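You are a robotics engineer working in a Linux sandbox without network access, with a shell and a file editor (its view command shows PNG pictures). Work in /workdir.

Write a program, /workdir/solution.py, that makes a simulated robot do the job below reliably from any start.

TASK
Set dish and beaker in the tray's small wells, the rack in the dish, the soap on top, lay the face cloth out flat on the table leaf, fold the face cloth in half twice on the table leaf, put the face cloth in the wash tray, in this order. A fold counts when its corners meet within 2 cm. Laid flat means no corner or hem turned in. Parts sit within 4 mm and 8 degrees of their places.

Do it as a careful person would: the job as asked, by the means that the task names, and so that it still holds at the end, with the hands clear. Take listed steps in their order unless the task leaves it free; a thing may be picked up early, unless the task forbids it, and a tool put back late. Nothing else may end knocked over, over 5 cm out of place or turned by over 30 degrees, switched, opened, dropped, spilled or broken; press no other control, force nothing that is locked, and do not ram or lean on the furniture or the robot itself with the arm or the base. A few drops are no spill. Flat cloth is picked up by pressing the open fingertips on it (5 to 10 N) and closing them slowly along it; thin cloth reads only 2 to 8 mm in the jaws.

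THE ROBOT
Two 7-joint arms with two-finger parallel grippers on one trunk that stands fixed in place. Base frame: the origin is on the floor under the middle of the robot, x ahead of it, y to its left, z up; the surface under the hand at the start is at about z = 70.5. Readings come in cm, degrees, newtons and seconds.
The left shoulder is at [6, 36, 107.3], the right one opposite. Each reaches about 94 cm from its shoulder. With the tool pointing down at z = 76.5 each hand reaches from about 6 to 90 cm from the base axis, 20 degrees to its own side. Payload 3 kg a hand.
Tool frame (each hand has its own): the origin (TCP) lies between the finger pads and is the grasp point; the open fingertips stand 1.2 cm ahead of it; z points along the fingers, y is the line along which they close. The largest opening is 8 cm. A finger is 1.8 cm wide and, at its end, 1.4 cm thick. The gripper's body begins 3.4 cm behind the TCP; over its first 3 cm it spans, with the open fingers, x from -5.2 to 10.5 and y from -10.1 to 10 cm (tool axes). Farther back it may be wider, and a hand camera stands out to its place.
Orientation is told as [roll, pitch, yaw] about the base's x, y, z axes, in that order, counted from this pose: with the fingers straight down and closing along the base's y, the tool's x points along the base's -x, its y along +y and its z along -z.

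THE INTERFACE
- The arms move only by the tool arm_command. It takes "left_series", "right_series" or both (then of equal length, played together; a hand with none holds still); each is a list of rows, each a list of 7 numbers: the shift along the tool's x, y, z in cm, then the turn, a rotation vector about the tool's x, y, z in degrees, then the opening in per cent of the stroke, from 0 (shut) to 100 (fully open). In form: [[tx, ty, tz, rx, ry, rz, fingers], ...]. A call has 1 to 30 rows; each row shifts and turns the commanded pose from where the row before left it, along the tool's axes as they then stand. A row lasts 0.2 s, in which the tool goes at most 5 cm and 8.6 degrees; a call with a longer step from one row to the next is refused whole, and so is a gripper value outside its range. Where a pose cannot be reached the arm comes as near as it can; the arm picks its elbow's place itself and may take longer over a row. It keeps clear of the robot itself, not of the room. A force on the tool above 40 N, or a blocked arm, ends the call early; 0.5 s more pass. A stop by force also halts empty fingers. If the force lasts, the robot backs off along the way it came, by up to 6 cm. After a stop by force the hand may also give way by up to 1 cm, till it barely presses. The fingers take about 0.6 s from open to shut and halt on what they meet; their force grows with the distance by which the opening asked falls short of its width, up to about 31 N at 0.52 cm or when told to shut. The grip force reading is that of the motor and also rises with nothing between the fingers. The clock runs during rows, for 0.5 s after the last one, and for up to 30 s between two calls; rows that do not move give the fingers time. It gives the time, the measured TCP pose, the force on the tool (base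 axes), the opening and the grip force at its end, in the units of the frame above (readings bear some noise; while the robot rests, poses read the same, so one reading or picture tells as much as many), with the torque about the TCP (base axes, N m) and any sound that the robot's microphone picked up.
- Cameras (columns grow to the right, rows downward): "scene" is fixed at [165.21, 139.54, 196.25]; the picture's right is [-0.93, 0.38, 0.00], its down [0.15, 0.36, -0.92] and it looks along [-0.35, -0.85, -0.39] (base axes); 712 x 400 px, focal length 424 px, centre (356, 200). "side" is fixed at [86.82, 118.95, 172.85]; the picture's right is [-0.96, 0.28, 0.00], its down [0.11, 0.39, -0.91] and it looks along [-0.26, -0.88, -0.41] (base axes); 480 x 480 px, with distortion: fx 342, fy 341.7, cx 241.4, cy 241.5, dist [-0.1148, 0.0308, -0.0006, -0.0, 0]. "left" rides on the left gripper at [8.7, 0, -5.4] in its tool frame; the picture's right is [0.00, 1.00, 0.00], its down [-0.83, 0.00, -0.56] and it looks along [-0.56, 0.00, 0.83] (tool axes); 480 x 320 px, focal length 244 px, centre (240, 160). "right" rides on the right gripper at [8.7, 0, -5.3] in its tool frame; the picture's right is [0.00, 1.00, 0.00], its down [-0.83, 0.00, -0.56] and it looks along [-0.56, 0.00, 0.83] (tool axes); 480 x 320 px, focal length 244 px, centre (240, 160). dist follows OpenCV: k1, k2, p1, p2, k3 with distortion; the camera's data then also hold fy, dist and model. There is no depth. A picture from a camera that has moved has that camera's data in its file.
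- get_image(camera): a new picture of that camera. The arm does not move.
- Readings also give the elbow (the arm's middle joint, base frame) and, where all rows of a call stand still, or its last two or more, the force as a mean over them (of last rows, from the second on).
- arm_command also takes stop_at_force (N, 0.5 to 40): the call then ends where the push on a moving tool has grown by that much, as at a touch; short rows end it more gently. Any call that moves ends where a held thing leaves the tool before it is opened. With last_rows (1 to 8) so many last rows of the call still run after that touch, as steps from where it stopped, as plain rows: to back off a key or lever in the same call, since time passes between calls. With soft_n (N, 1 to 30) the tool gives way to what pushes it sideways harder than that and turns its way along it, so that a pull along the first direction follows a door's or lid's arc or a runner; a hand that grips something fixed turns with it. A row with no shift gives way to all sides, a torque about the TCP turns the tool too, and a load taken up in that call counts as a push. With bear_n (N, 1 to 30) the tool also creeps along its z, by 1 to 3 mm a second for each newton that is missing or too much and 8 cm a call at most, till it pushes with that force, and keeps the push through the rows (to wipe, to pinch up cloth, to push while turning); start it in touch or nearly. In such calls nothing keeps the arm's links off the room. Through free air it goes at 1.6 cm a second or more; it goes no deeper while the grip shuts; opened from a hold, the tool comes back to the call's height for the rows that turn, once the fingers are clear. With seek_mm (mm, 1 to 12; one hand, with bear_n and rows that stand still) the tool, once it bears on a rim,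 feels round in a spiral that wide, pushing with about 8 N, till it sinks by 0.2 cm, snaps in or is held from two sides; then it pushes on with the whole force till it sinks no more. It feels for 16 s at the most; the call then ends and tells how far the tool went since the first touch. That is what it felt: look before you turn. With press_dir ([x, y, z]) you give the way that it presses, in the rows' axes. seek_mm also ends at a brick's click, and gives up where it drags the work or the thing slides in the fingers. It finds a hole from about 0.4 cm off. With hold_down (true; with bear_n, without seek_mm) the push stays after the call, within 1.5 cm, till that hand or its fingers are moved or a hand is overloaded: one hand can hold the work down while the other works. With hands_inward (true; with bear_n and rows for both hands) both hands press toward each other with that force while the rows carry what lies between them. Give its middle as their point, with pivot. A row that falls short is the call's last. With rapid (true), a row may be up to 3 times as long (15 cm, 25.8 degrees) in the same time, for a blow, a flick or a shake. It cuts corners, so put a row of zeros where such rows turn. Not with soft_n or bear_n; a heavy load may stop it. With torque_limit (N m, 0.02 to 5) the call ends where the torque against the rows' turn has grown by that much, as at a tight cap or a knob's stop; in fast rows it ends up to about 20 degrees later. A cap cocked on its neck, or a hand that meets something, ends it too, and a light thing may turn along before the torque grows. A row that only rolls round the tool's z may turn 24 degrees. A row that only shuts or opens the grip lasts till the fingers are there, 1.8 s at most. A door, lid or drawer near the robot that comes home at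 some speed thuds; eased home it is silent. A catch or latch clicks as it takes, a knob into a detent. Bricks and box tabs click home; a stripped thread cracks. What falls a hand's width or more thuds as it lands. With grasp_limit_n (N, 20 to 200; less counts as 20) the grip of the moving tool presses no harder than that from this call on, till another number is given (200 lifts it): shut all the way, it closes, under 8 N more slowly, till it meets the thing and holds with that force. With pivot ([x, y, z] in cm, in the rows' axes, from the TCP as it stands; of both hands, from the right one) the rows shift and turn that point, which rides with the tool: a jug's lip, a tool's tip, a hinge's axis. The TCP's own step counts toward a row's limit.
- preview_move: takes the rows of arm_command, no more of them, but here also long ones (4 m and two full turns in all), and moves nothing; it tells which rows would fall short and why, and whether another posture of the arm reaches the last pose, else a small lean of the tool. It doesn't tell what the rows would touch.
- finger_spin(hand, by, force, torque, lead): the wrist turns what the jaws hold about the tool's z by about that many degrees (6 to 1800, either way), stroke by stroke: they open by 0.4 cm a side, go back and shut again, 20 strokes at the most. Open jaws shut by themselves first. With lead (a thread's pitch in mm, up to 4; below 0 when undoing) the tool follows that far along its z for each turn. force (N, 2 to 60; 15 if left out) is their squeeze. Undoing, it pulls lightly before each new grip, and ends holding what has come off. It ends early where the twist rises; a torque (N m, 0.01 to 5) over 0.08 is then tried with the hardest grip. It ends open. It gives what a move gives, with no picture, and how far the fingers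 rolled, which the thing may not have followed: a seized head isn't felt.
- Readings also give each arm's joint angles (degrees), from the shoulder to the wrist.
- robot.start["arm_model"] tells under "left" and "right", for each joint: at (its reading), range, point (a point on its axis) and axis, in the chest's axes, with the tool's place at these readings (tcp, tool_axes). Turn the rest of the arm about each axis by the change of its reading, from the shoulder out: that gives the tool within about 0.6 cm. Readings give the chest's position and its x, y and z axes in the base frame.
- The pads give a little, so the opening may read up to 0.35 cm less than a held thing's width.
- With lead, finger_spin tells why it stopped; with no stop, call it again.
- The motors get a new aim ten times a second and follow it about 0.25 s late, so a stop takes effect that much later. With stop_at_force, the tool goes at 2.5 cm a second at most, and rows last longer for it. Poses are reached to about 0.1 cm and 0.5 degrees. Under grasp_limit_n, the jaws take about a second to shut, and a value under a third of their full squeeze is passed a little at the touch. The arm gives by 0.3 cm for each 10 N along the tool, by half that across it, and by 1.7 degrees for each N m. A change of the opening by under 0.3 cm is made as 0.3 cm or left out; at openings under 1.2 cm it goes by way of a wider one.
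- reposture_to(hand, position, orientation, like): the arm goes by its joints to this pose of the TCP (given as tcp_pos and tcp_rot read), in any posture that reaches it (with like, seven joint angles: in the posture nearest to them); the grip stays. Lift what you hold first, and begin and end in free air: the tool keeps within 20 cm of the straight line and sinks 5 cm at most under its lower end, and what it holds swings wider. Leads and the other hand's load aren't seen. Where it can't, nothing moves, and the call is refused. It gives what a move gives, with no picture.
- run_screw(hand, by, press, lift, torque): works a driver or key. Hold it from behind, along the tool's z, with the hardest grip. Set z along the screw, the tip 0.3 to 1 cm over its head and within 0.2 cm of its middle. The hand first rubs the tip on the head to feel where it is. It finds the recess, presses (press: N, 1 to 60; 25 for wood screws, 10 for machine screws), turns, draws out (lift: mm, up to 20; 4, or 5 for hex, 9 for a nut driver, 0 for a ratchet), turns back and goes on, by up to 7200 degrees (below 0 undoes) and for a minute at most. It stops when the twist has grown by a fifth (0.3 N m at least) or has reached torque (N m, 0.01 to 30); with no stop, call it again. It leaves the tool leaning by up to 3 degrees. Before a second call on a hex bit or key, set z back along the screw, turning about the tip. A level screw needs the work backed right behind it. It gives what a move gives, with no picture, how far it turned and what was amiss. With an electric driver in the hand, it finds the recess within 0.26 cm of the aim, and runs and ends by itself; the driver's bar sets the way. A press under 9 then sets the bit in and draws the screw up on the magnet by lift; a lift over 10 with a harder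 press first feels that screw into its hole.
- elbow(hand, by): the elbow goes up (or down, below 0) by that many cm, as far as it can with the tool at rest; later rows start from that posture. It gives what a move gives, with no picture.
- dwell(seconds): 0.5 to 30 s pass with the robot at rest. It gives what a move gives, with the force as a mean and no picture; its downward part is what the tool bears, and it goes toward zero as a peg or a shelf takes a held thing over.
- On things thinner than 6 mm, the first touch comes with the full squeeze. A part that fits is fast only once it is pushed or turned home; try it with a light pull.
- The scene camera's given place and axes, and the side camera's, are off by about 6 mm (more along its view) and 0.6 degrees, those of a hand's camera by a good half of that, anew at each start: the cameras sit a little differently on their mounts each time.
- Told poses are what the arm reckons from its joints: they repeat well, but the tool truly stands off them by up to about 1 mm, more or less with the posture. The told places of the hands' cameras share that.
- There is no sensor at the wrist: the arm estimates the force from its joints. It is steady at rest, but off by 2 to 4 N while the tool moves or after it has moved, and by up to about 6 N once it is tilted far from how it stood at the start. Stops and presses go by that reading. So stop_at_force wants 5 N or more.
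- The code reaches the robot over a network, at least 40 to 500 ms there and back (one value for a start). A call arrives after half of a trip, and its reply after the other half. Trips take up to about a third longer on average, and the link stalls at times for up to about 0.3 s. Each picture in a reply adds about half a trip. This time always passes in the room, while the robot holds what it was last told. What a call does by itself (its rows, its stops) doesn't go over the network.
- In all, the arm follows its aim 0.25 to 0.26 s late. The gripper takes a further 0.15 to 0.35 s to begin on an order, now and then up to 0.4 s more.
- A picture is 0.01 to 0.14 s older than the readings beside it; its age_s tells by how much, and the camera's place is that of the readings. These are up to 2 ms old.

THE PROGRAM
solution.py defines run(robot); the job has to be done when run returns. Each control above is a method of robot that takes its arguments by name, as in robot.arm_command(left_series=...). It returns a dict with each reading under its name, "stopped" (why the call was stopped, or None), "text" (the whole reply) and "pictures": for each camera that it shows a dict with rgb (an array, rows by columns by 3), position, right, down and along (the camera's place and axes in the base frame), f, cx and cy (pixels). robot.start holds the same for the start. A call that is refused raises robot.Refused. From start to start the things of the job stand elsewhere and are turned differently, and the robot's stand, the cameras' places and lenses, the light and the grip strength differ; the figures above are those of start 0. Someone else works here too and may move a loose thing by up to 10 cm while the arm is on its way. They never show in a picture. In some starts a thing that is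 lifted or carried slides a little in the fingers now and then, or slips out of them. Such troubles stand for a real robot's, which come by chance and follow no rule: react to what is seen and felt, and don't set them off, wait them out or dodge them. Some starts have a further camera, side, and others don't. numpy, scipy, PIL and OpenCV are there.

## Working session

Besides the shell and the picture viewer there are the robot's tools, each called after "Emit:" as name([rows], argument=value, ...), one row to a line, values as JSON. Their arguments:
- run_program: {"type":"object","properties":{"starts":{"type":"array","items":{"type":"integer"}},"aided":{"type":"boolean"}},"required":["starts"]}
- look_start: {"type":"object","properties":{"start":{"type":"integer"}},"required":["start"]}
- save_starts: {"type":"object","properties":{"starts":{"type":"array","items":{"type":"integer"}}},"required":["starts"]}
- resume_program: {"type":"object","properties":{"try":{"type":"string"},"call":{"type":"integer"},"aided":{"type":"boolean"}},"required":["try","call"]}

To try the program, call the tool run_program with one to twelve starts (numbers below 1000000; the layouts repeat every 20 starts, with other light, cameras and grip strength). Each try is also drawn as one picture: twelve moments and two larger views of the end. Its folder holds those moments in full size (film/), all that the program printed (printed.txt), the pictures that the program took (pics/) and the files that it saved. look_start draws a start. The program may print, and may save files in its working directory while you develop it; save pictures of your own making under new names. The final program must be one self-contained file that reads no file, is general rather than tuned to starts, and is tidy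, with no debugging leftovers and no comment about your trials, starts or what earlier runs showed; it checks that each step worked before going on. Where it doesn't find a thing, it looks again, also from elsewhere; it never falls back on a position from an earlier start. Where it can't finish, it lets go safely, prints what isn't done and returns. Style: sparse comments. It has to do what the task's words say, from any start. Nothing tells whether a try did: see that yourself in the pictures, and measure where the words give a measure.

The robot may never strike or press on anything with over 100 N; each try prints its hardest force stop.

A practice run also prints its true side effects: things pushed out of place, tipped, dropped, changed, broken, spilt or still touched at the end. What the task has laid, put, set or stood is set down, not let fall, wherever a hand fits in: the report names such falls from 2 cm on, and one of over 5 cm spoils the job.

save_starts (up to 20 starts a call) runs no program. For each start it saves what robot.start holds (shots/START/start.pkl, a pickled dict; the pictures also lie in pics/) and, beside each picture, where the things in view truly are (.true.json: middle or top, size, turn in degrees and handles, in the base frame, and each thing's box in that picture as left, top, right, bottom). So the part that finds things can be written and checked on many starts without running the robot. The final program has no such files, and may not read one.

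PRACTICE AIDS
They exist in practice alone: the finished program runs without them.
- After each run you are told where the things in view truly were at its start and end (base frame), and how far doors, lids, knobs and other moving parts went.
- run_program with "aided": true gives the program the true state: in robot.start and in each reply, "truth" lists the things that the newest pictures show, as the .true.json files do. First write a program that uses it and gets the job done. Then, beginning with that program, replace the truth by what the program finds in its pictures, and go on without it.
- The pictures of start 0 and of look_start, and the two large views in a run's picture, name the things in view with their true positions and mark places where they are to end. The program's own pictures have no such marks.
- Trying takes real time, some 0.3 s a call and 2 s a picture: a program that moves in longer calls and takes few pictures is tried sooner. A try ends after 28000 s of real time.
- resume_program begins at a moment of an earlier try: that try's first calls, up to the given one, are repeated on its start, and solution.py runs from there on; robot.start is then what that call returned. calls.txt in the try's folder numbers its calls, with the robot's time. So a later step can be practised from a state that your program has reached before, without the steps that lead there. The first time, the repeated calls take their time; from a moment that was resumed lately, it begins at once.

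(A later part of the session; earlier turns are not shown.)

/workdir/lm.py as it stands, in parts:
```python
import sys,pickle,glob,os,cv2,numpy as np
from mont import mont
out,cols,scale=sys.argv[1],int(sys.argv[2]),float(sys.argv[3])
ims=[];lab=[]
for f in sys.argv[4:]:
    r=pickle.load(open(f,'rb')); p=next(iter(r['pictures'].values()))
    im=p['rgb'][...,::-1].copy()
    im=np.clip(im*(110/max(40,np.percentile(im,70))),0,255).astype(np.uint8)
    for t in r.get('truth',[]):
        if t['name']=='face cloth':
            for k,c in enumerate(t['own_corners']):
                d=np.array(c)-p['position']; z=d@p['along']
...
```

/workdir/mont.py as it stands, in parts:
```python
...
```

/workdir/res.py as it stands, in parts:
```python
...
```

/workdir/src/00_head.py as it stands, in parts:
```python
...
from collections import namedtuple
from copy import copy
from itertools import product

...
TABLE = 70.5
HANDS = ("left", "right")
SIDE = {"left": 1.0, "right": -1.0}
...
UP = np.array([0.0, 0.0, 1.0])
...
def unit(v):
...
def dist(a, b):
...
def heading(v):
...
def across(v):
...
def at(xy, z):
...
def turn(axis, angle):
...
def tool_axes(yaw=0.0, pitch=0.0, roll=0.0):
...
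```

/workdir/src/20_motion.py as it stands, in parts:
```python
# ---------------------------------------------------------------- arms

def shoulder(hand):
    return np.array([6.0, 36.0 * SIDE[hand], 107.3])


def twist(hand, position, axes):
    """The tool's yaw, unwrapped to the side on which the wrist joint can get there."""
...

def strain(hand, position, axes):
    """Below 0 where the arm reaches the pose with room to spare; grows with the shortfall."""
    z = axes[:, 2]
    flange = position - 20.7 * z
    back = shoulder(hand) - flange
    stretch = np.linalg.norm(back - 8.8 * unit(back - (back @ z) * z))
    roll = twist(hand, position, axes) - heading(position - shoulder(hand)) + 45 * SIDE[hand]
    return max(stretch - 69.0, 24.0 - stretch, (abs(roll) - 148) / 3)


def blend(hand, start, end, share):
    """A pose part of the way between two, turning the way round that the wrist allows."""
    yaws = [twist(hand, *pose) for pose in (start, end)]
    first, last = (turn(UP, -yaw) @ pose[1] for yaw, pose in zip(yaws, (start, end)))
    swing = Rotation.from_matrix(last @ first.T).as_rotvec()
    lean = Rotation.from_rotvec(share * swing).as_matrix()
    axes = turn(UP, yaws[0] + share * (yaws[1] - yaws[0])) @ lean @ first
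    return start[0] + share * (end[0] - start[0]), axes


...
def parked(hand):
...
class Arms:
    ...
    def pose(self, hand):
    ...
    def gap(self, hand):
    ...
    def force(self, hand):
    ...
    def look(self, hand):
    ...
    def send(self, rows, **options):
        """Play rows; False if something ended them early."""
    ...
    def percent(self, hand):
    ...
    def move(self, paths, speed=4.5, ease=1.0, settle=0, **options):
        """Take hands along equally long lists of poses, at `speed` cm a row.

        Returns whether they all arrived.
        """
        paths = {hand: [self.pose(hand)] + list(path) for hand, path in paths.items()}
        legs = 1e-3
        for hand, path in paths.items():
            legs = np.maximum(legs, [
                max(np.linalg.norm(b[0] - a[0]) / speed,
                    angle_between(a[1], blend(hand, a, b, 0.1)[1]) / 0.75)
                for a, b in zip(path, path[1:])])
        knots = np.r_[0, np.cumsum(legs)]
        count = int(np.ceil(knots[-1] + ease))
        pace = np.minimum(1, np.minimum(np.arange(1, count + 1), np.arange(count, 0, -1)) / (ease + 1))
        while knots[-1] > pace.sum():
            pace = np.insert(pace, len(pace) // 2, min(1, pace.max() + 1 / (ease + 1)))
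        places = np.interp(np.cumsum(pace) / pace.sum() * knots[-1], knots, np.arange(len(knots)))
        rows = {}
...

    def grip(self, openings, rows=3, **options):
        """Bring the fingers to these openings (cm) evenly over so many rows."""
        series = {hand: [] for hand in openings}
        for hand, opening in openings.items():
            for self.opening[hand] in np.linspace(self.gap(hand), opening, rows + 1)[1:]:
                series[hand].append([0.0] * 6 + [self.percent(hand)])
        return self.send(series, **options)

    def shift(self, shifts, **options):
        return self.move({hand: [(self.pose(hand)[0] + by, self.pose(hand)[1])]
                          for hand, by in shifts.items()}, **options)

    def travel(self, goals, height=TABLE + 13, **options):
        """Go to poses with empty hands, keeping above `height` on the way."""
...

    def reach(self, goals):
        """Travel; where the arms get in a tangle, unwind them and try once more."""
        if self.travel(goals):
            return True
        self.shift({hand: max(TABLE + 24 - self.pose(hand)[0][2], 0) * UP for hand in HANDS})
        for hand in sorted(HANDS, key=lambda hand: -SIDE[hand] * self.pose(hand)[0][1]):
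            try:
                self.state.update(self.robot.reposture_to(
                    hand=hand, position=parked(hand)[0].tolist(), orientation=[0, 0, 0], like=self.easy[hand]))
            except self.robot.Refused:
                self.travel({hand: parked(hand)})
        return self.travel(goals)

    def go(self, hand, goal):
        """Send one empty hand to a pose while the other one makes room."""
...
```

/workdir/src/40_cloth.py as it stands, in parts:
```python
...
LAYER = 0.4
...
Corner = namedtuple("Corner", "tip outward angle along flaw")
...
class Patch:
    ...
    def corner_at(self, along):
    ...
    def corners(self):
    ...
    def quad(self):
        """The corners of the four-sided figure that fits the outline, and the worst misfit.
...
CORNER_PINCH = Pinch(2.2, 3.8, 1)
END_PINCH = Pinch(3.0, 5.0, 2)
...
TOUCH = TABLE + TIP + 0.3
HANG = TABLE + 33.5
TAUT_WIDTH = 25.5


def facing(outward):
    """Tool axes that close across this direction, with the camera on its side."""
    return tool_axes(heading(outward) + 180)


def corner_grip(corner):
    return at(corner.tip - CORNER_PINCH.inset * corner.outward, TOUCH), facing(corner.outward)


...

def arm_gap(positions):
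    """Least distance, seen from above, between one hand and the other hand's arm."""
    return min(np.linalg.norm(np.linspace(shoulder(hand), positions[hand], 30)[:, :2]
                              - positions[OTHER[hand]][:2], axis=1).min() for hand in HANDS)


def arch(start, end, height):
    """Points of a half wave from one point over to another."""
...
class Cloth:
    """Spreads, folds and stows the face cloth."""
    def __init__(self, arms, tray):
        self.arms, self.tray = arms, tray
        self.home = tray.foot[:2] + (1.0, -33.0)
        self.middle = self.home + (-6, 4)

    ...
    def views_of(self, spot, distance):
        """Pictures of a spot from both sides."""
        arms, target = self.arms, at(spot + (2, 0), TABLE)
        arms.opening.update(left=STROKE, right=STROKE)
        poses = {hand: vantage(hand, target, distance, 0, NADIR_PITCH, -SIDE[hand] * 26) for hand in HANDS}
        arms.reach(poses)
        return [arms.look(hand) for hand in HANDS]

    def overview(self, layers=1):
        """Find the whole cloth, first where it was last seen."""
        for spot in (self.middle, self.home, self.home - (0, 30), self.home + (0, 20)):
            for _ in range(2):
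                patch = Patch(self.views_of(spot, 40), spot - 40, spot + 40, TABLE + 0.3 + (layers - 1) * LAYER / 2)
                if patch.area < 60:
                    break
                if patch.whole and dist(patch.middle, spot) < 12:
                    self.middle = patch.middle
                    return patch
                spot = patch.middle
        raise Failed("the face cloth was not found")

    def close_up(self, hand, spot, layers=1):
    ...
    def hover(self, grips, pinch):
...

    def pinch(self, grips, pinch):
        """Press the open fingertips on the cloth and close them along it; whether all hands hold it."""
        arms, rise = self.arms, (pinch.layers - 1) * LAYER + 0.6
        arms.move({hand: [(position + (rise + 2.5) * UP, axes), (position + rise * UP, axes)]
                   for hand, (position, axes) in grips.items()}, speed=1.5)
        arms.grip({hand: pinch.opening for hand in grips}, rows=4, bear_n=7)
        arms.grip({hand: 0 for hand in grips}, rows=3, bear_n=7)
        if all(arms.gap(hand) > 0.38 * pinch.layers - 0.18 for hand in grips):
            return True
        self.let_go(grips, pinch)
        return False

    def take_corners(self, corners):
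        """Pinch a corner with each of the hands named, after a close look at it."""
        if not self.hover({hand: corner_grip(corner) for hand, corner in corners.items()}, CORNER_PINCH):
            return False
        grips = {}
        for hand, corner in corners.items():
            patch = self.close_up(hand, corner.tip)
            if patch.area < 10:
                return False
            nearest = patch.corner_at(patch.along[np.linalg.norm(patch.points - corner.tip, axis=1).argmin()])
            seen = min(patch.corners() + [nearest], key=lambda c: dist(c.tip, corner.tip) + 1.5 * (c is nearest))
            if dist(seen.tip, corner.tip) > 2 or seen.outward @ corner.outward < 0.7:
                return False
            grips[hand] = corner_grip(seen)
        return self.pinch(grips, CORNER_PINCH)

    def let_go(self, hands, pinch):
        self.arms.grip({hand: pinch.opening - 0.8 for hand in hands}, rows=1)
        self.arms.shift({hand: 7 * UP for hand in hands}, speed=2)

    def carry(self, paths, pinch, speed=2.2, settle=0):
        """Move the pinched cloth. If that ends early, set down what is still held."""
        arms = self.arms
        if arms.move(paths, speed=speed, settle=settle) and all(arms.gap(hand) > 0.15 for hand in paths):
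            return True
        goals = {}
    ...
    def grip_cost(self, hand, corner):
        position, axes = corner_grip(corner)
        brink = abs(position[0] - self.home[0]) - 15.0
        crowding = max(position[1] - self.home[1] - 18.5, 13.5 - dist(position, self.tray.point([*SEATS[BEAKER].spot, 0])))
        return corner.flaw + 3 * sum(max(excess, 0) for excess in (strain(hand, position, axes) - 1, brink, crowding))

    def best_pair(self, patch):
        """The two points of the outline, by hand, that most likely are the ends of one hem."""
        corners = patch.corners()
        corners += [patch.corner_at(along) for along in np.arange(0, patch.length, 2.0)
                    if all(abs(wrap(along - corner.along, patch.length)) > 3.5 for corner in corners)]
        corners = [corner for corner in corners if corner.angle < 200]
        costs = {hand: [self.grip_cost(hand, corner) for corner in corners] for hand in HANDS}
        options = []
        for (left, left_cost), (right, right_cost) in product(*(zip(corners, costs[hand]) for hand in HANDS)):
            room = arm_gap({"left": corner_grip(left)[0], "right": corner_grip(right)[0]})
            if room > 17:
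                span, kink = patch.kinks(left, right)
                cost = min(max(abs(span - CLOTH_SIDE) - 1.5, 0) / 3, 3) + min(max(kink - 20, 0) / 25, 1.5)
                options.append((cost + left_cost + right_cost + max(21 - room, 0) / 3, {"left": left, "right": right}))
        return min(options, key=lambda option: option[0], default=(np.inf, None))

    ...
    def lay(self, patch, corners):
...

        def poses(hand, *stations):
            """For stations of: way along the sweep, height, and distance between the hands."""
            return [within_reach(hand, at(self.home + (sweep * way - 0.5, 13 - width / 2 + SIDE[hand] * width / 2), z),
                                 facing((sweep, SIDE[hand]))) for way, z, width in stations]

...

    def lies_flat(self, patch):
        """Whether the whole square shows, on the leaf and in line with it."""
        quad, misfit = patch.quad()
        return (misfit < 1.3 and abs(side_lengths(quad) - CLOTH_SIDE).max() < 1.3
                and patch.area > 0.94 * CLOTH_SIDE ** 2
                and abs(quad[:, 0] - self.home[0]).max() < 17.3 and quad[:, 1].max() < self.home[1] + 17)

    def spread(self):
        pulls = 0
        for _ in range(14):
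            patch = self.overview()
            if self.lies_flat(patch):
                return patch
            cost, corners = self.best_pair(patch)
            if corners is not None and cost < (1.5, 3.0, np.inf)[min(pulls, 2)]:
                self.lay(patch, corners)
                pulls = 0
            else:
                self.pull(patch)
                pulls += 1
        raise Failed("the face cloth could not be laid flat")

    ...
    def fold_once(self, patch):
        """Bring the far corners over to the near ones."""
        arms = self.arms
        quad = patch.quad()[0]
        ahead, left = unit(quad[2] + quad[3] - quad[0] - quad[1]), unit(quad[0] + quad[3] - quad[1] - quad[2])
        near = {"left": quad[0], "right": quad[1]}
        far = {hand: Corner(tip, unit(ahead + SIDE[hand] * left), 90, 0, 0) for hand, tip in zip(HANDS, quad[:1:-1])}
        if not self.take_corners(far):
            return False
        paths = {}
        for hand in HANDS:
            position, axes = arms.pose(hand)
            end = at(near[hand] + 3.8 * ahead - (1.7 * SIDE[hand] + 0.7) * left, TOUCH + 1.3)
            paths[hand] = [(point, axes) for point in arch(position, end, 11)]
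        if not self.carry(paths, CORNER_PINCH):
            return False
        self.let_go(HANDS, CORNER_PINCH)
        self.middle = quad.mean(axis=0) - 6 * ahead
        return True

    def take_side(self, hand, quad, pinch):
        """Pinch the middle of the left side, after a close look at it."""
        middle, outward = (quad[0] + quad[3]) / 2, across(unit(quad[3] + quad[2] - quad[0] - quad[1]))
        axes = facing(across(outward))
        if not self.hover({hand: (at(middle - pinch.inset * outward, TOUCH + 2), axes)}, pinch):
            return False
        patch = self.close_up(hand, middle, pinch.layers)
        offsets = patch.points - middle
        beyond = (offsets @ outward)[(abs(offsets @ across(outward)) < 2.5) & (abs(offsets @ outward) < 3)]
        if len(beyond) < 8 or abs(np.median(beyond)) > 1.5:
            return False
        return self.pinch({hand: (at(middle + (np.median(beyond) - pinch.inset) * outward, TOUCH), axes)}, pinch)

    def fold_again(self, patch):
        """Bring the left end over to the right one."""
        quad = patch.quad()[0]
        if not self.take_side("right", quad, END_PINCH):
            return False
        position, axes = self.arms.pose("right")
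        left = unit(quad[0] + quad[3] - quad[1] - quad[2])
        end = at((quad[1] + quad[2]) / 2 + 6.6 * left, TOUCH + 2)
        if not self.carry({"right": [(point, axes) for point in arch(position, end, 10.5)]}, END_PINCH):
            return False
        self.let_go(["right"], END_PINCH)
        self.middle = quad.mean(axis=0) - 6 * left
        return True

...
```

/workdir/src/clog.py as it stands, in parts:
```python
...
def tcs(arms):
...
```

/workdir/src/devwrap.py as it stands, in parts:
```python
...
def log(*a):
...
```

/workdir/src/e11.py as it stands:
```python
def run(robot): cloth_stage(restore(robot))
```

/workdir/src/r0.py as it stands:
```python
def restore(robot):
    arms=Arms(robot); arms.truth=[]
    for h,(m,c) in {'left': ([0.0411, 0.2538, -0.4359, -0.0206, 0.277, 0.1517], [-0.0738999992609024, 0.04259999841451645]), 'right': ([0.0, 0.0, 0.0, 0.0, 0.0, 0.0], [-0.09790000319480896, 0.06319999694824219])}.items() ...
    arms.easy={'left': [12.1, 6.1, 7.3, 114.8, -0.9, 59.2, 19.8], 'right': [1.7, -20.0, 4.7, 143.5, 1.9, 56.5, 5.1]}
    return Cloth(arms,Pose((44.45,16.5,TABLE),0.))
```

```bash
cd /workdir && python3 - <<'E'
p='/workdir/src/20_motion.py'; s=open(p).read()
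a=s.index('def strain('); b=s.index('def blend(')
s=s[:a]+'''def stretch(hand, position, axes):
    """The distance from the shoulder to the wrist."""
    z = axes[:, 2]
    back = shoulder(hand) - position + 20.7 * z
    return np.linalg.norm(back - 8.8 * unit(back - (back @ z) * z))


def strain(hand, position, axes):
    """Below 0 where the arm reaches the pose with room to spare; grows with the shortfall."""
    roll = twist(hand, position, axes) - heading(position - shoulder(hand)) + 45 * SIDE[hand]
    return max(stretch(hand, position, axes) - LONGEST, (abs(roll) - 148) / 3)


def leant(hand, position, axes, hinge=None, longest=LONGEST):
    """The pose, leant as little as keeps the arm from being cramped or overstretched."""
    outward = at(across(position[:2] - shoulder(hand)[:2]), 0)
    hinge = outward if hinge is None else hinge * np.sign(hinge @ outward)
    cramped = stretch(hand, position, axes) < SHORTEST
    for lean in range(26):
        leaning = turn(hinge, lean if cramped else -lean) @ axes
        if SHORTEST <= stretch(hand, position, leaning) <= longest:
            break
    return position, leaning


'''+s[b:]
s=s.replace('''# ---------------------------------------------------------------- arms
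''','''# ---------------------------------------------------------------- arms

SHORTEST, LONGEST = 23.3, 69.0

''')
s=s.replace('''        paths = {hand: [self.pose(hand)] + list(path) for hand, path in paths.items()}
        legs = 1e-3
''','''        paths = {hand: [self.pose(hand)] + list(path) for hand, path in paths.items()}
        for hand, path in paths.items():
            paths[hand] = path[:1] + [leant(hand, *blend(hand, a, b, share), longest=np.inf)
                                      for a, b in zip(path, path[1:]) for share in np.arange(1, 11) / 10]
        legs = 1e-4
''')
a=s.index('    def reach('); b=s.index('    def go(')
s=s[:a]+'''    def reach(self, goals):
        """Travel; where the arms get in a tangle, unwind them and try once more."""
        if self.travel(goals):
            return True
        for hand in sorted(HANDS, key=lambda hand: -SIDE[hand] * self.pose(hand)[0][1]):
            position, axes = self.pose(hand)
            self.move({hand: [(at((max(position[0], 42), position[1]), max(position[2], TABLE + 28)), axes)]})
            if self.pose(hand)[0][2] > TABLE + 22:
                with suppress(self.robot.Refused):
                    self.state.update(self.robot.reposture_to(
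                        hand=hand, position=parked(hand)[0].tolist(), orientation=[0, 0, 0], like=self.easy[hand]))
        return self.travel(goals)

'''+s[b:]
open(p,'w').write(s)
p='/workdir/src/00_head.py'; s=open(p).read()
s=s.replace('from copy import copy\n','from contextlib import suppress\nfrom copy import copy\n')
open(p,'w').write(s)

p='/workdir/src/40_cloth.py'; s=open(p).read()
def rep(a,b,n=1):
    global s
    assert s.count(a)>=1,a
    s=s.replace(a,b)
a=s.index('def corner_grip('); b=s.index('def arm_gap(')
s=s[:a]+'''def corner_grip(hand, corner):
    """The tool pose that pinches up a ridge along a corner's diagonal."""
    axes = facing(corner.outward)
    return leant(hand, at(corner.tip - CORNER_PINCH.inset * corner.outward, TOUCH), axes, axes[:, 1])


'''+s[b:]
rep('HANG = TABLE + 33.5\n','')
rep('TAUT_WIDTH = 25.5\n','''TAUT_WIDTH = 25.5
# The hands' way as they lay the cloth: along the sweep from the leaf's middle, and height.
# The level stretch drags the lower hem a little, so that it trails instead of tucking under.
HANGING = (-20.0, 32.0)
SWEEP = ((-18.5, 26.0), (-10.5, 25.2), (-2.3, 19.5), (6.3, 10.3), (10.7, 5.0), (13.4, 2.3))
''')
rep('(1.0, -33.0)','(1.0, -35.0)')
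rep('at(spot + (2, 0), TABLE)','at(spot + (0.5, 0), TABLE)')
rep('self.views_of(spot, 40)','self.views_of(spot, 42)')
a=s.index('    def pinch('); b=s.index('    def let_go(')
s=s[:a]+'''    def pinch(self, grips, pinch):
        """Press the open fingertips on the cloth and close them along it; whether all hands hold it."""
        arms, rise = self.arms, (pinch.layers - 1) * LAYER + 0.6
        arms.move({hand: [(position + (rise + 2.5) * UP, axes), (position + rise * UP, axes)]
                   for hand, (position, axes) in grips.items()}, speed=1.5)
        arms.grip({hand: pinch.opening for hand in grips}, rows=4, bear_n=7)
        if len(grips) == 2:
            # The hands draw together as they close, or they would pull the hem out of each other's grip.
            line = unit(grips["left"][0] - grips["right"][0])
            arms.grip({hand: 1.4 for hand in grips}, rows=6, bear_n=7, drift={
                hand: -SIDE[hand] * line * abs(axes[:, 1] @ line) * (pinch.opening - 0.5) / 2
                for hand, (_, axes) in grips.items()})
        for _ in range(3):
            if arms.grip({hand: 0 for hand in grips}, rows=3, bear_n=7):
                break
        if all(arms.gap(hand) > 0.38 * pinch.layers - 0.12 for hand in grips):
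            return True
        self.let_go(grips, pinch)
        return False

    def take_corners(self, corners, grip=corner_grip):
        """Pinch a corner with each of the hands named, after a close look at it."""
        if not self.hover({hand: grip(hand, corner) for hand, corner in corners.items()}, CORNER_PINCH):
            return False
        grips = {}
        for hand, corner in corners.items():
            patch = self.close_up(hand, corner.tip)
            if patch.area < 10:
                return False
            nearest = patch.corner_at(patch.along[np.linalg.norm(patch.points - corner.tip, axis=1).argmin()])
            seen = min(patch.corners() + [nearest], key=lambda c: dist(c.tip, corner.tip) + 1.5 * (c is nearest))
            if dist(seen.tip, corner.tip) > 2 or seen.outward @ corner.outward < 0.7:
                return False
            grips[hand] = grip(hand, seen)
        return self.pinch(grips, CORNER_PINCH)

'''+s[b:]
rep('''    def let_go(self, hands, pinch):
        self.arms.grip({hand: pinch.opening - 0.8 for hand in hands}, rows=1)
        self.arms.shift({hand: 7 * UP for hand in hands}, speed=2)
''','''    def let_go(self, hands, pinch, onward=(0, 0)):
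        self.arms.grip({hand: pinch.opening - 0.8 for hand in hands}, rows=1)
        self.arms.shift({hand: at(onward, 7) for hand in hands}, speed=2)
''')
rep('position, axes = corner_grip(corner)','position, axes = corner_grip(hand, corner)')
rep('- 15.0\n','- 16.5\n')
rep('self.home[1] - 18.5','self.home[1] - 20.5')
rep('(strain(hand, position, axes) - 1, brink, crowding)','(strain(hand, position, axes), brink, crowding)')
rep('''arm_gap({"left": corner_grip(left)[0], "right": corner_grip(right)[0]})''','''arm_gap({"left": left.tip - 2 * left.outward, "right": right.tip - 2 * right.outward})''')
a=s.index('        def poses(hand, *stations):'); b=s.index('    def lies_flat(')
s=s[:a]+'''        def poses(hand, stations):
            early = max(width - 27, 0) / 4
            return [leant(hand, at(self.home + (sweep * (way - early * (way + 20) / 17), 13 - width * (hand == "right")),
                                   TABLE + height), facing((sweep, SIDE[hand]))) for way, height in stations]

        def tension():
            return (arms.force("right")[1] - arms.force("left")[1]) / 2

        width = min(dist(left, right), TAUT_WIDTH - 1.5)
        lifted = {hand: [(at(arms.pose(hand)[0], TABLE + 20), arms.pose(hand)[1])] + poses(hand, [HANGING])
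                  for hand in HANDS}
        if not self.carry(lifted, CORNER_PINCH, speed=3, settle=3):
            return
        slack = min(tension(), 1.5)
        while tension() - slack < 2.2 and width < 37:
            width += 1.0 if width < 27 else 2.0
            if not self.carry({hand: poses(hand, [HANGING]) for hand in HANDS}, CORNER_PINCH, speed=1, settle=2):
                return
        if self.carry({hand: poses(hand, SWEEP) for hand in HANDS}, CORNER_PINCH):
            self.let_go(HANDS, CORNER_PINCH)
        self.middle = self.home

'''+s[b:]
rep('< 17.3 and quad[:, 1].max() < self.home[1] + 17)','< 17.5 and quad[:, 1].max() < self.home[1] + 17)')
rep('cost < (1.5, 3.0, np.inf)[min(pulls, 2)]:','(cost < (1.5, 3.0, np.inf)[min(pulls, 2)] or patch.area > 600):')
a=s.index('        near = {"left": quad[0]'); b=s.index('    def take_side(')
s=s[:a]+'''        far = {hand: Corner(tip, unit(ahead + SIDE[hand] * left), 90, 0, 0) for hand, tip in zip(HANDS, quad[:1:-1])}

        def hem_grip(hand, corner):
            return at(corner.tip - 2.3 * ahead - 1.6 * SIDE[hand] * left, TOUCH), facing(SIDE[hand] * left)

        if not self.take_corners(far, hem_grip):
            return False
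        held = {hand: arms.pose(hand) for hand in HANDS}
        aside = (quad[:2].mean(axis=0) - (held["left"][0] + held["right"][0])[:2] / 2) @ left - 0.7
        paths = {}
        for (hand, (position, axes)), near in zip(held.items(), quad):
            end = position[:2] + ((near - position[:2]) @ ahead + 5.6) * ahead + aside * left
            paths[hand] = [(point, axes) for point in arch(position, at(end, TOUCH + 1.3), 11)]
        if not self.carry(paths, CORNER_PINCH):
            return False
        self.let_go(HANDS, CORNER_PINCH, -3 * ahead)
        self.middle = quad.mean(axis=0) - 6 * ahead
        return True

'''+s[b:]
rep('self.let_go(["right"], END_PINCH)','self.let_go(["right"], END_PINCH, -3 * left)')
open(p,'w').write(s)

p='/workdir/src/20_motion.py'; s=open(p).read()
a=s.index('    def grip('); b=s.index('    def shift(')
s=s[:a]+'''    def grip(self, openings, rows=3, drift=None, **options):
        """Bring the fingers to these openings (cm) evenly over so many rows, while the hands drift."""
        series = {hand: [] for hand in openings}
        for hand, opening in openings.items():
            step = (drift[hand] @ self.pose(hand)[1] / rows).tolist() if drift else [0.0] * 3
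            for self.opening[hand] in np.linspace(self.gap(hand), opening, rows + 1)[1:]:
                series[hand].append(step + [0.0] * 3 + [self.percent(hand)])
        return self.send(series, **options)

'''+s[b:]
open(p,'w').write(s)
E
cat >> src/clog.py <<'E'
_carry=Cloth.carry
def carry(self,paths,*a,**k):
    h=next(iter(paths)); fold=sys._getframe(1).f_code.co_name.startswith('fold')
    if fold: self.arms.look(h); log('## held',tcs(self.arms))
    r=_carry(self,paths,*a,**k)
    if fold: self.arms.look(h); log('## over',tcs(self.arms))
    return r
Cloth.carry=carry
E
python3 res.py 006_start9; ./b.sh r0.py clog.py e11.py; grep -c . runs/007_start9/calls.txt; python3 - <<'E'
import os; os.chdir('/workdir')
exec(open('dev.py').read())
for p in ((25.5,-31.5,102.5),(27,-31.5,96.5),(35,-31.5,95.7),(32,-31.5,72.8),(32,-31.5,80),(32,-31.5,87),(85.5,-16.5,102.5),(79,-16.5,73)):
    P,A=leant('right',np.array(p),tool_axes(135)); print(p,(A[:,2]*-1).round(2),round(stretch('right',P,A),1))
E
```

```text
197
(25.5, -31.5, 102.5) [0.2  0.05 0.98] 23.4
(27, -31.5, 96.5) [0.33 0.07 0.94] 23.4
(35, -31.5, 95.7) [0.05 0.01 1.  ] 23.6
(32, -31.5, 72.8) [0.09 0.01 1.  ] 23.4
(32, -31.5, 80) [0.24 0.04 0.97] 23.4
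(32, -31.5, 87) [0.26 0.04 0.97] 23.3
(85.5, -16.5, 102.5) [-0.27 -0.07  0.96] 68.9
(79, -16.5, 73) [-0. -0.  1.] 68.1
```

Emit:
resume_program(try="007_start9", call=197, aided=true)

```text
start 9: the program ran to its end; ended at 385 s after 43 calls; force stops 0; side effects: none; picture: runs/014_start9/film.png
truly, at the start (base frame, cm): soap dish middle [74.5, 3.1, 71.7], turned -87.0 degrees; soap rack middle [71.1, -10.3, 71.3], turned -92.0 degrees; bar of soap middle [64.7, -27.7, 71.6], turned 164.0 degrees; beaker middle [65.5, -0.6, 74.5], turned -108.0 degrees; face cloth middle [52.0, -9.5, 72.3], its own corners [[46.8, 2.7, 70.8], [44.0, -9.1, 70.9], [53.6, -23.3, 70.8], [56.1, 2.4, 70.9]], 36% lying open; table leaf top [60.5, -24.5, 70.5], turned -90.0 degrees; wash tray top [55.5, 21.5, 71.1], turned -90.0 degrees; wash tray middle [59.5, 21.5, 71.5], turned -90.0 degrees
truly, at the end (base frame, cm): soap dish middle [69.7, 25.4, 72.3], turned -90.0 degrees; soap rack middle [69.8, 25.5, 73.1], turned 90.0 degrees; bar of soap middle [69.8, 25.6, 75.0], turned -89.0 degrees; beaker middle [69.8, 15.8, 75.1], turned -115.0 degrees; face cloth middle [55.1, 21.6, 72.4], its own corners [[48.8, 15.2, 73.7], [47.9, 14.9, 71.4], [48.0, 14.3, 72.0], [47.4, 14.6, 72.8]], 26% lying open; table leaf top [60.5, -24.5, 70.5], turned -90.0 degrees; wash tray top [55.4, 21.5, 71.1], turned -90.0 degrees; wash tray middle [59.4, 21.5, 71.5], turned -90.0 degrees
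done 384.7 227
```

```bash
cd /workdir; grep '^##\|reach' runs/014_start9/log.txt | cut -c1-300; python3 lm.py v/a.png 4 0.8 runs/014_start9/L*_r_*views_of.pkl runs/014_start9/L*carry.pkl
```

```text
## overview n1 area 865 [[46.1, 2.7], [46.8, -27.4], [75.3, -26.3], [75.8, 2.5]] [30.1, 28.5, 28.8, 29.6] misfit 0.6 TRUE ([[46.4, 2.6, 70.8], [46.5, -27.1, 71.0], [75.6, -26.6, 71.4], [76.1, 2.2, 70.8]], 0.99)
## take_corners True {'left': ('(75.8,2.5 a90 f0.0)', 0.43), 'right': ('(75.3,-26.3 a90 f0.0)', 0.42)}
## held ([[48.1, 3.0, 70.8], [47.8, -26.9, 71.0], [74.8, -26.7, 70.7], [75.2, 2.0, 70.7]], 0.95)
## carry True [[51.7, -0.8, 73.0], [52.3, -25.9, 73.1]]
## over ([[47.9, 2.9, 70.8], [47.8, -26.9, 71.0], [53.5, -27.9, 71.2], [53.1, 0.8, 71.7]], 0.5)
## fold_once True t338
## overview n7 area 430 [[48.2, 2.8], [49.1, -27.7], [63.7, -26.9], [62.0, 2.7]] [30.5, 14.5, 29.7, 13.8] misfit 1.2 TRUE ([[48.6, 2.9, 70.8], [49.0, -26.9, 71.0], [53.6, -28.2, 73.3], [53.6, 1.4, 72.2]], 0.5)
## take_side True 0.72 [55.15, -0.08, 72.32]
## held ([[50.1, 4.0, 70.8], [48.8, -25.3, 71.0], [52.9, -26.6, 73.5], [53.3, 2.7, 73.8]], 0.47)
## carry True [[56.2, -20.8, 73.9]]
## over ([[50.6, -17.8, 73.9], [48.7, -25.3, 70.8], [49.1, -26.6, 71.3], [48.5, -20.4, 75.6]], 0.26)
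## fold_again True t358
## overview n12 area 228 [[47.8, -9.5], [48.3, -25.0], [63.3, -23.7], [62.6, -9.0]] [15.5, 15.1, 14.7, 14.8] misfit 0.7 TRUE ([[50.0, -24.1, 73.1], [48.7, -23.9, 70.8], [49.0, -25.1, 71.3], [48.3, -24.5, 72.2]], 0.27)
## take_side True 1.53 [55.53, -13.14, 73.06]
## carry True [[55.3, 25.3, 73.9]]
## stow True t380
## overview n15 area 216 [[47.8, 29.0], [47.0, 14.6], [62.6, 14.7], [62.3, 28.5]] [14.4, 15.6, 13.8, 14.5] misfit 0.6 TRUE ([[48.8, 15.2, 73.7], [47.9, 14.9, 71.4], [48.0, 14.3, 72.0], [47.4, 14.6, 72.8]], 0.26)
```

View /workdir/v/a.png

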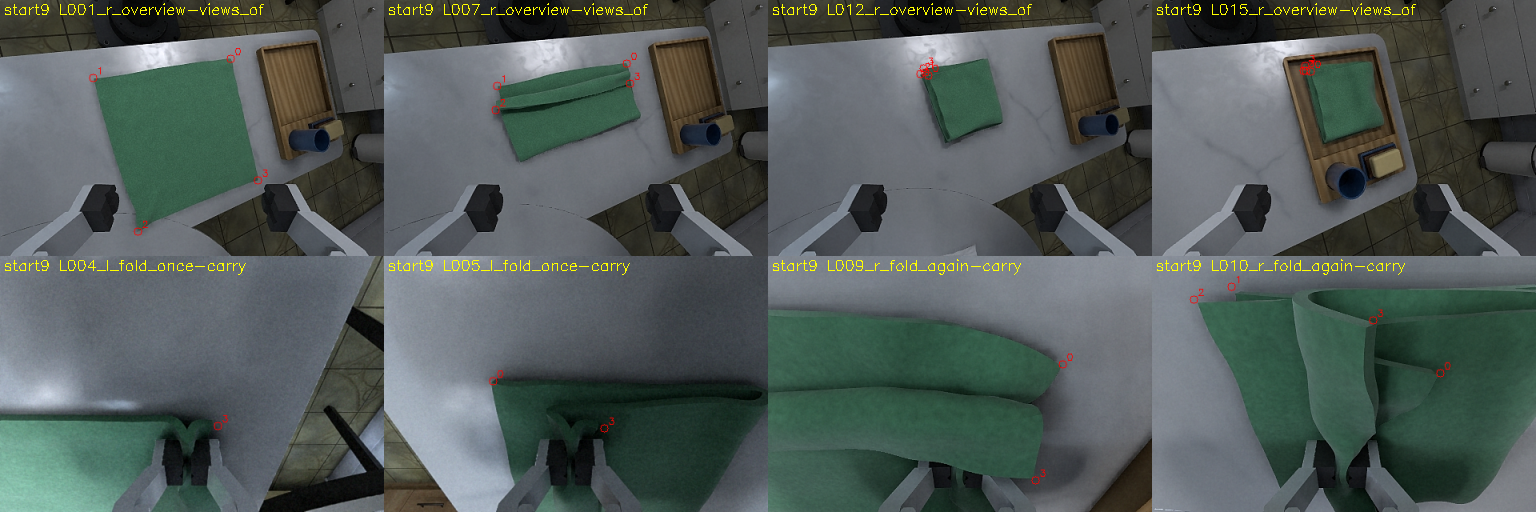

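```bash
cd /workdir && ls src && wc -l src/*.py && cat b.sh res.py
```

```text
00_head.py
10_vision.py
20_motion.py
30_parts.py
40_cloth.py
base0.py
clog.py
devwrap.py
e1.py
e10.py
e11.py
e2.py
e3.py
e4.py
e5.py
e6.py
e7.py
e8.py
e9.py
ecommon.py
old40.txt
r0.py
  112 src/00_head.py
  290 src/10_vision.py
  204 src/20_motion.py
  354 src/30_parts.py
  412 src/40_cloth.py
   56 src/base0.py
   35 src/clog.py
   31 src/devwrap.py
   33 src/e1.py
   17 src/e10.py
    1 src/e11.py
   24 src/e2.py
   24 src/e3.py
   30 src/e4.py
   21 src/e5.py
   41 src/e6.py
   23 src/e7.py
   18 src/e8.py
   20 src/e9.py
    9 src/ecommon.py
    5 src/r0.py
 1760 total
#!/bin/sh
cd /workdir/src && cat 00_head.py 10_vision.py 20_motion.py 30_parts.py $( [ -f 40_cloth.py ] && echo 40_cloth.py ) devwrap.py "$@" > ../solution.py && python3 -m py_compile ../solution.py
import sys,glob,pickle,json,numpy as np
run=sys.argv[1]; s=int(run.split('start')[1])%20
M={}
for f in sorted(glob.glob(f'runs/{run}/L*.pkl')):
    r=pickle.load(open(f,'rb')); M[next(iter(r['pictures']))]=(r['mount'].round(4).tolist(),None if r['cast'] is None else r['cast'].round(4).tolist())
st=pickle.load(open(f'shots/{s}/start.pkl','rb'))
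tray=[t for f in glob.glob(f'shots/{s}/pics/*.true.json') for t in json.load(open(f))['things'] if t['name']=='wash tray' and 'centre' in t][0]['centre']
open('src/r0.py','w').write(f'''def restore(robot):
    arms=Arms(robot); arms.truth=[]
    for h,(m,c) in {M}.items(): arms.cameras[h].mount[:]=m; arms.cameras[h].cast=None if c is None else np.array(c)
    arms.easy={ {h:list(st[h+"_joint angles"]) for h in("left","right")} }
    return Cloth(arms,Pose(({tray[0]-0.05},{tray[1]},TABLE),0.))
''')
```

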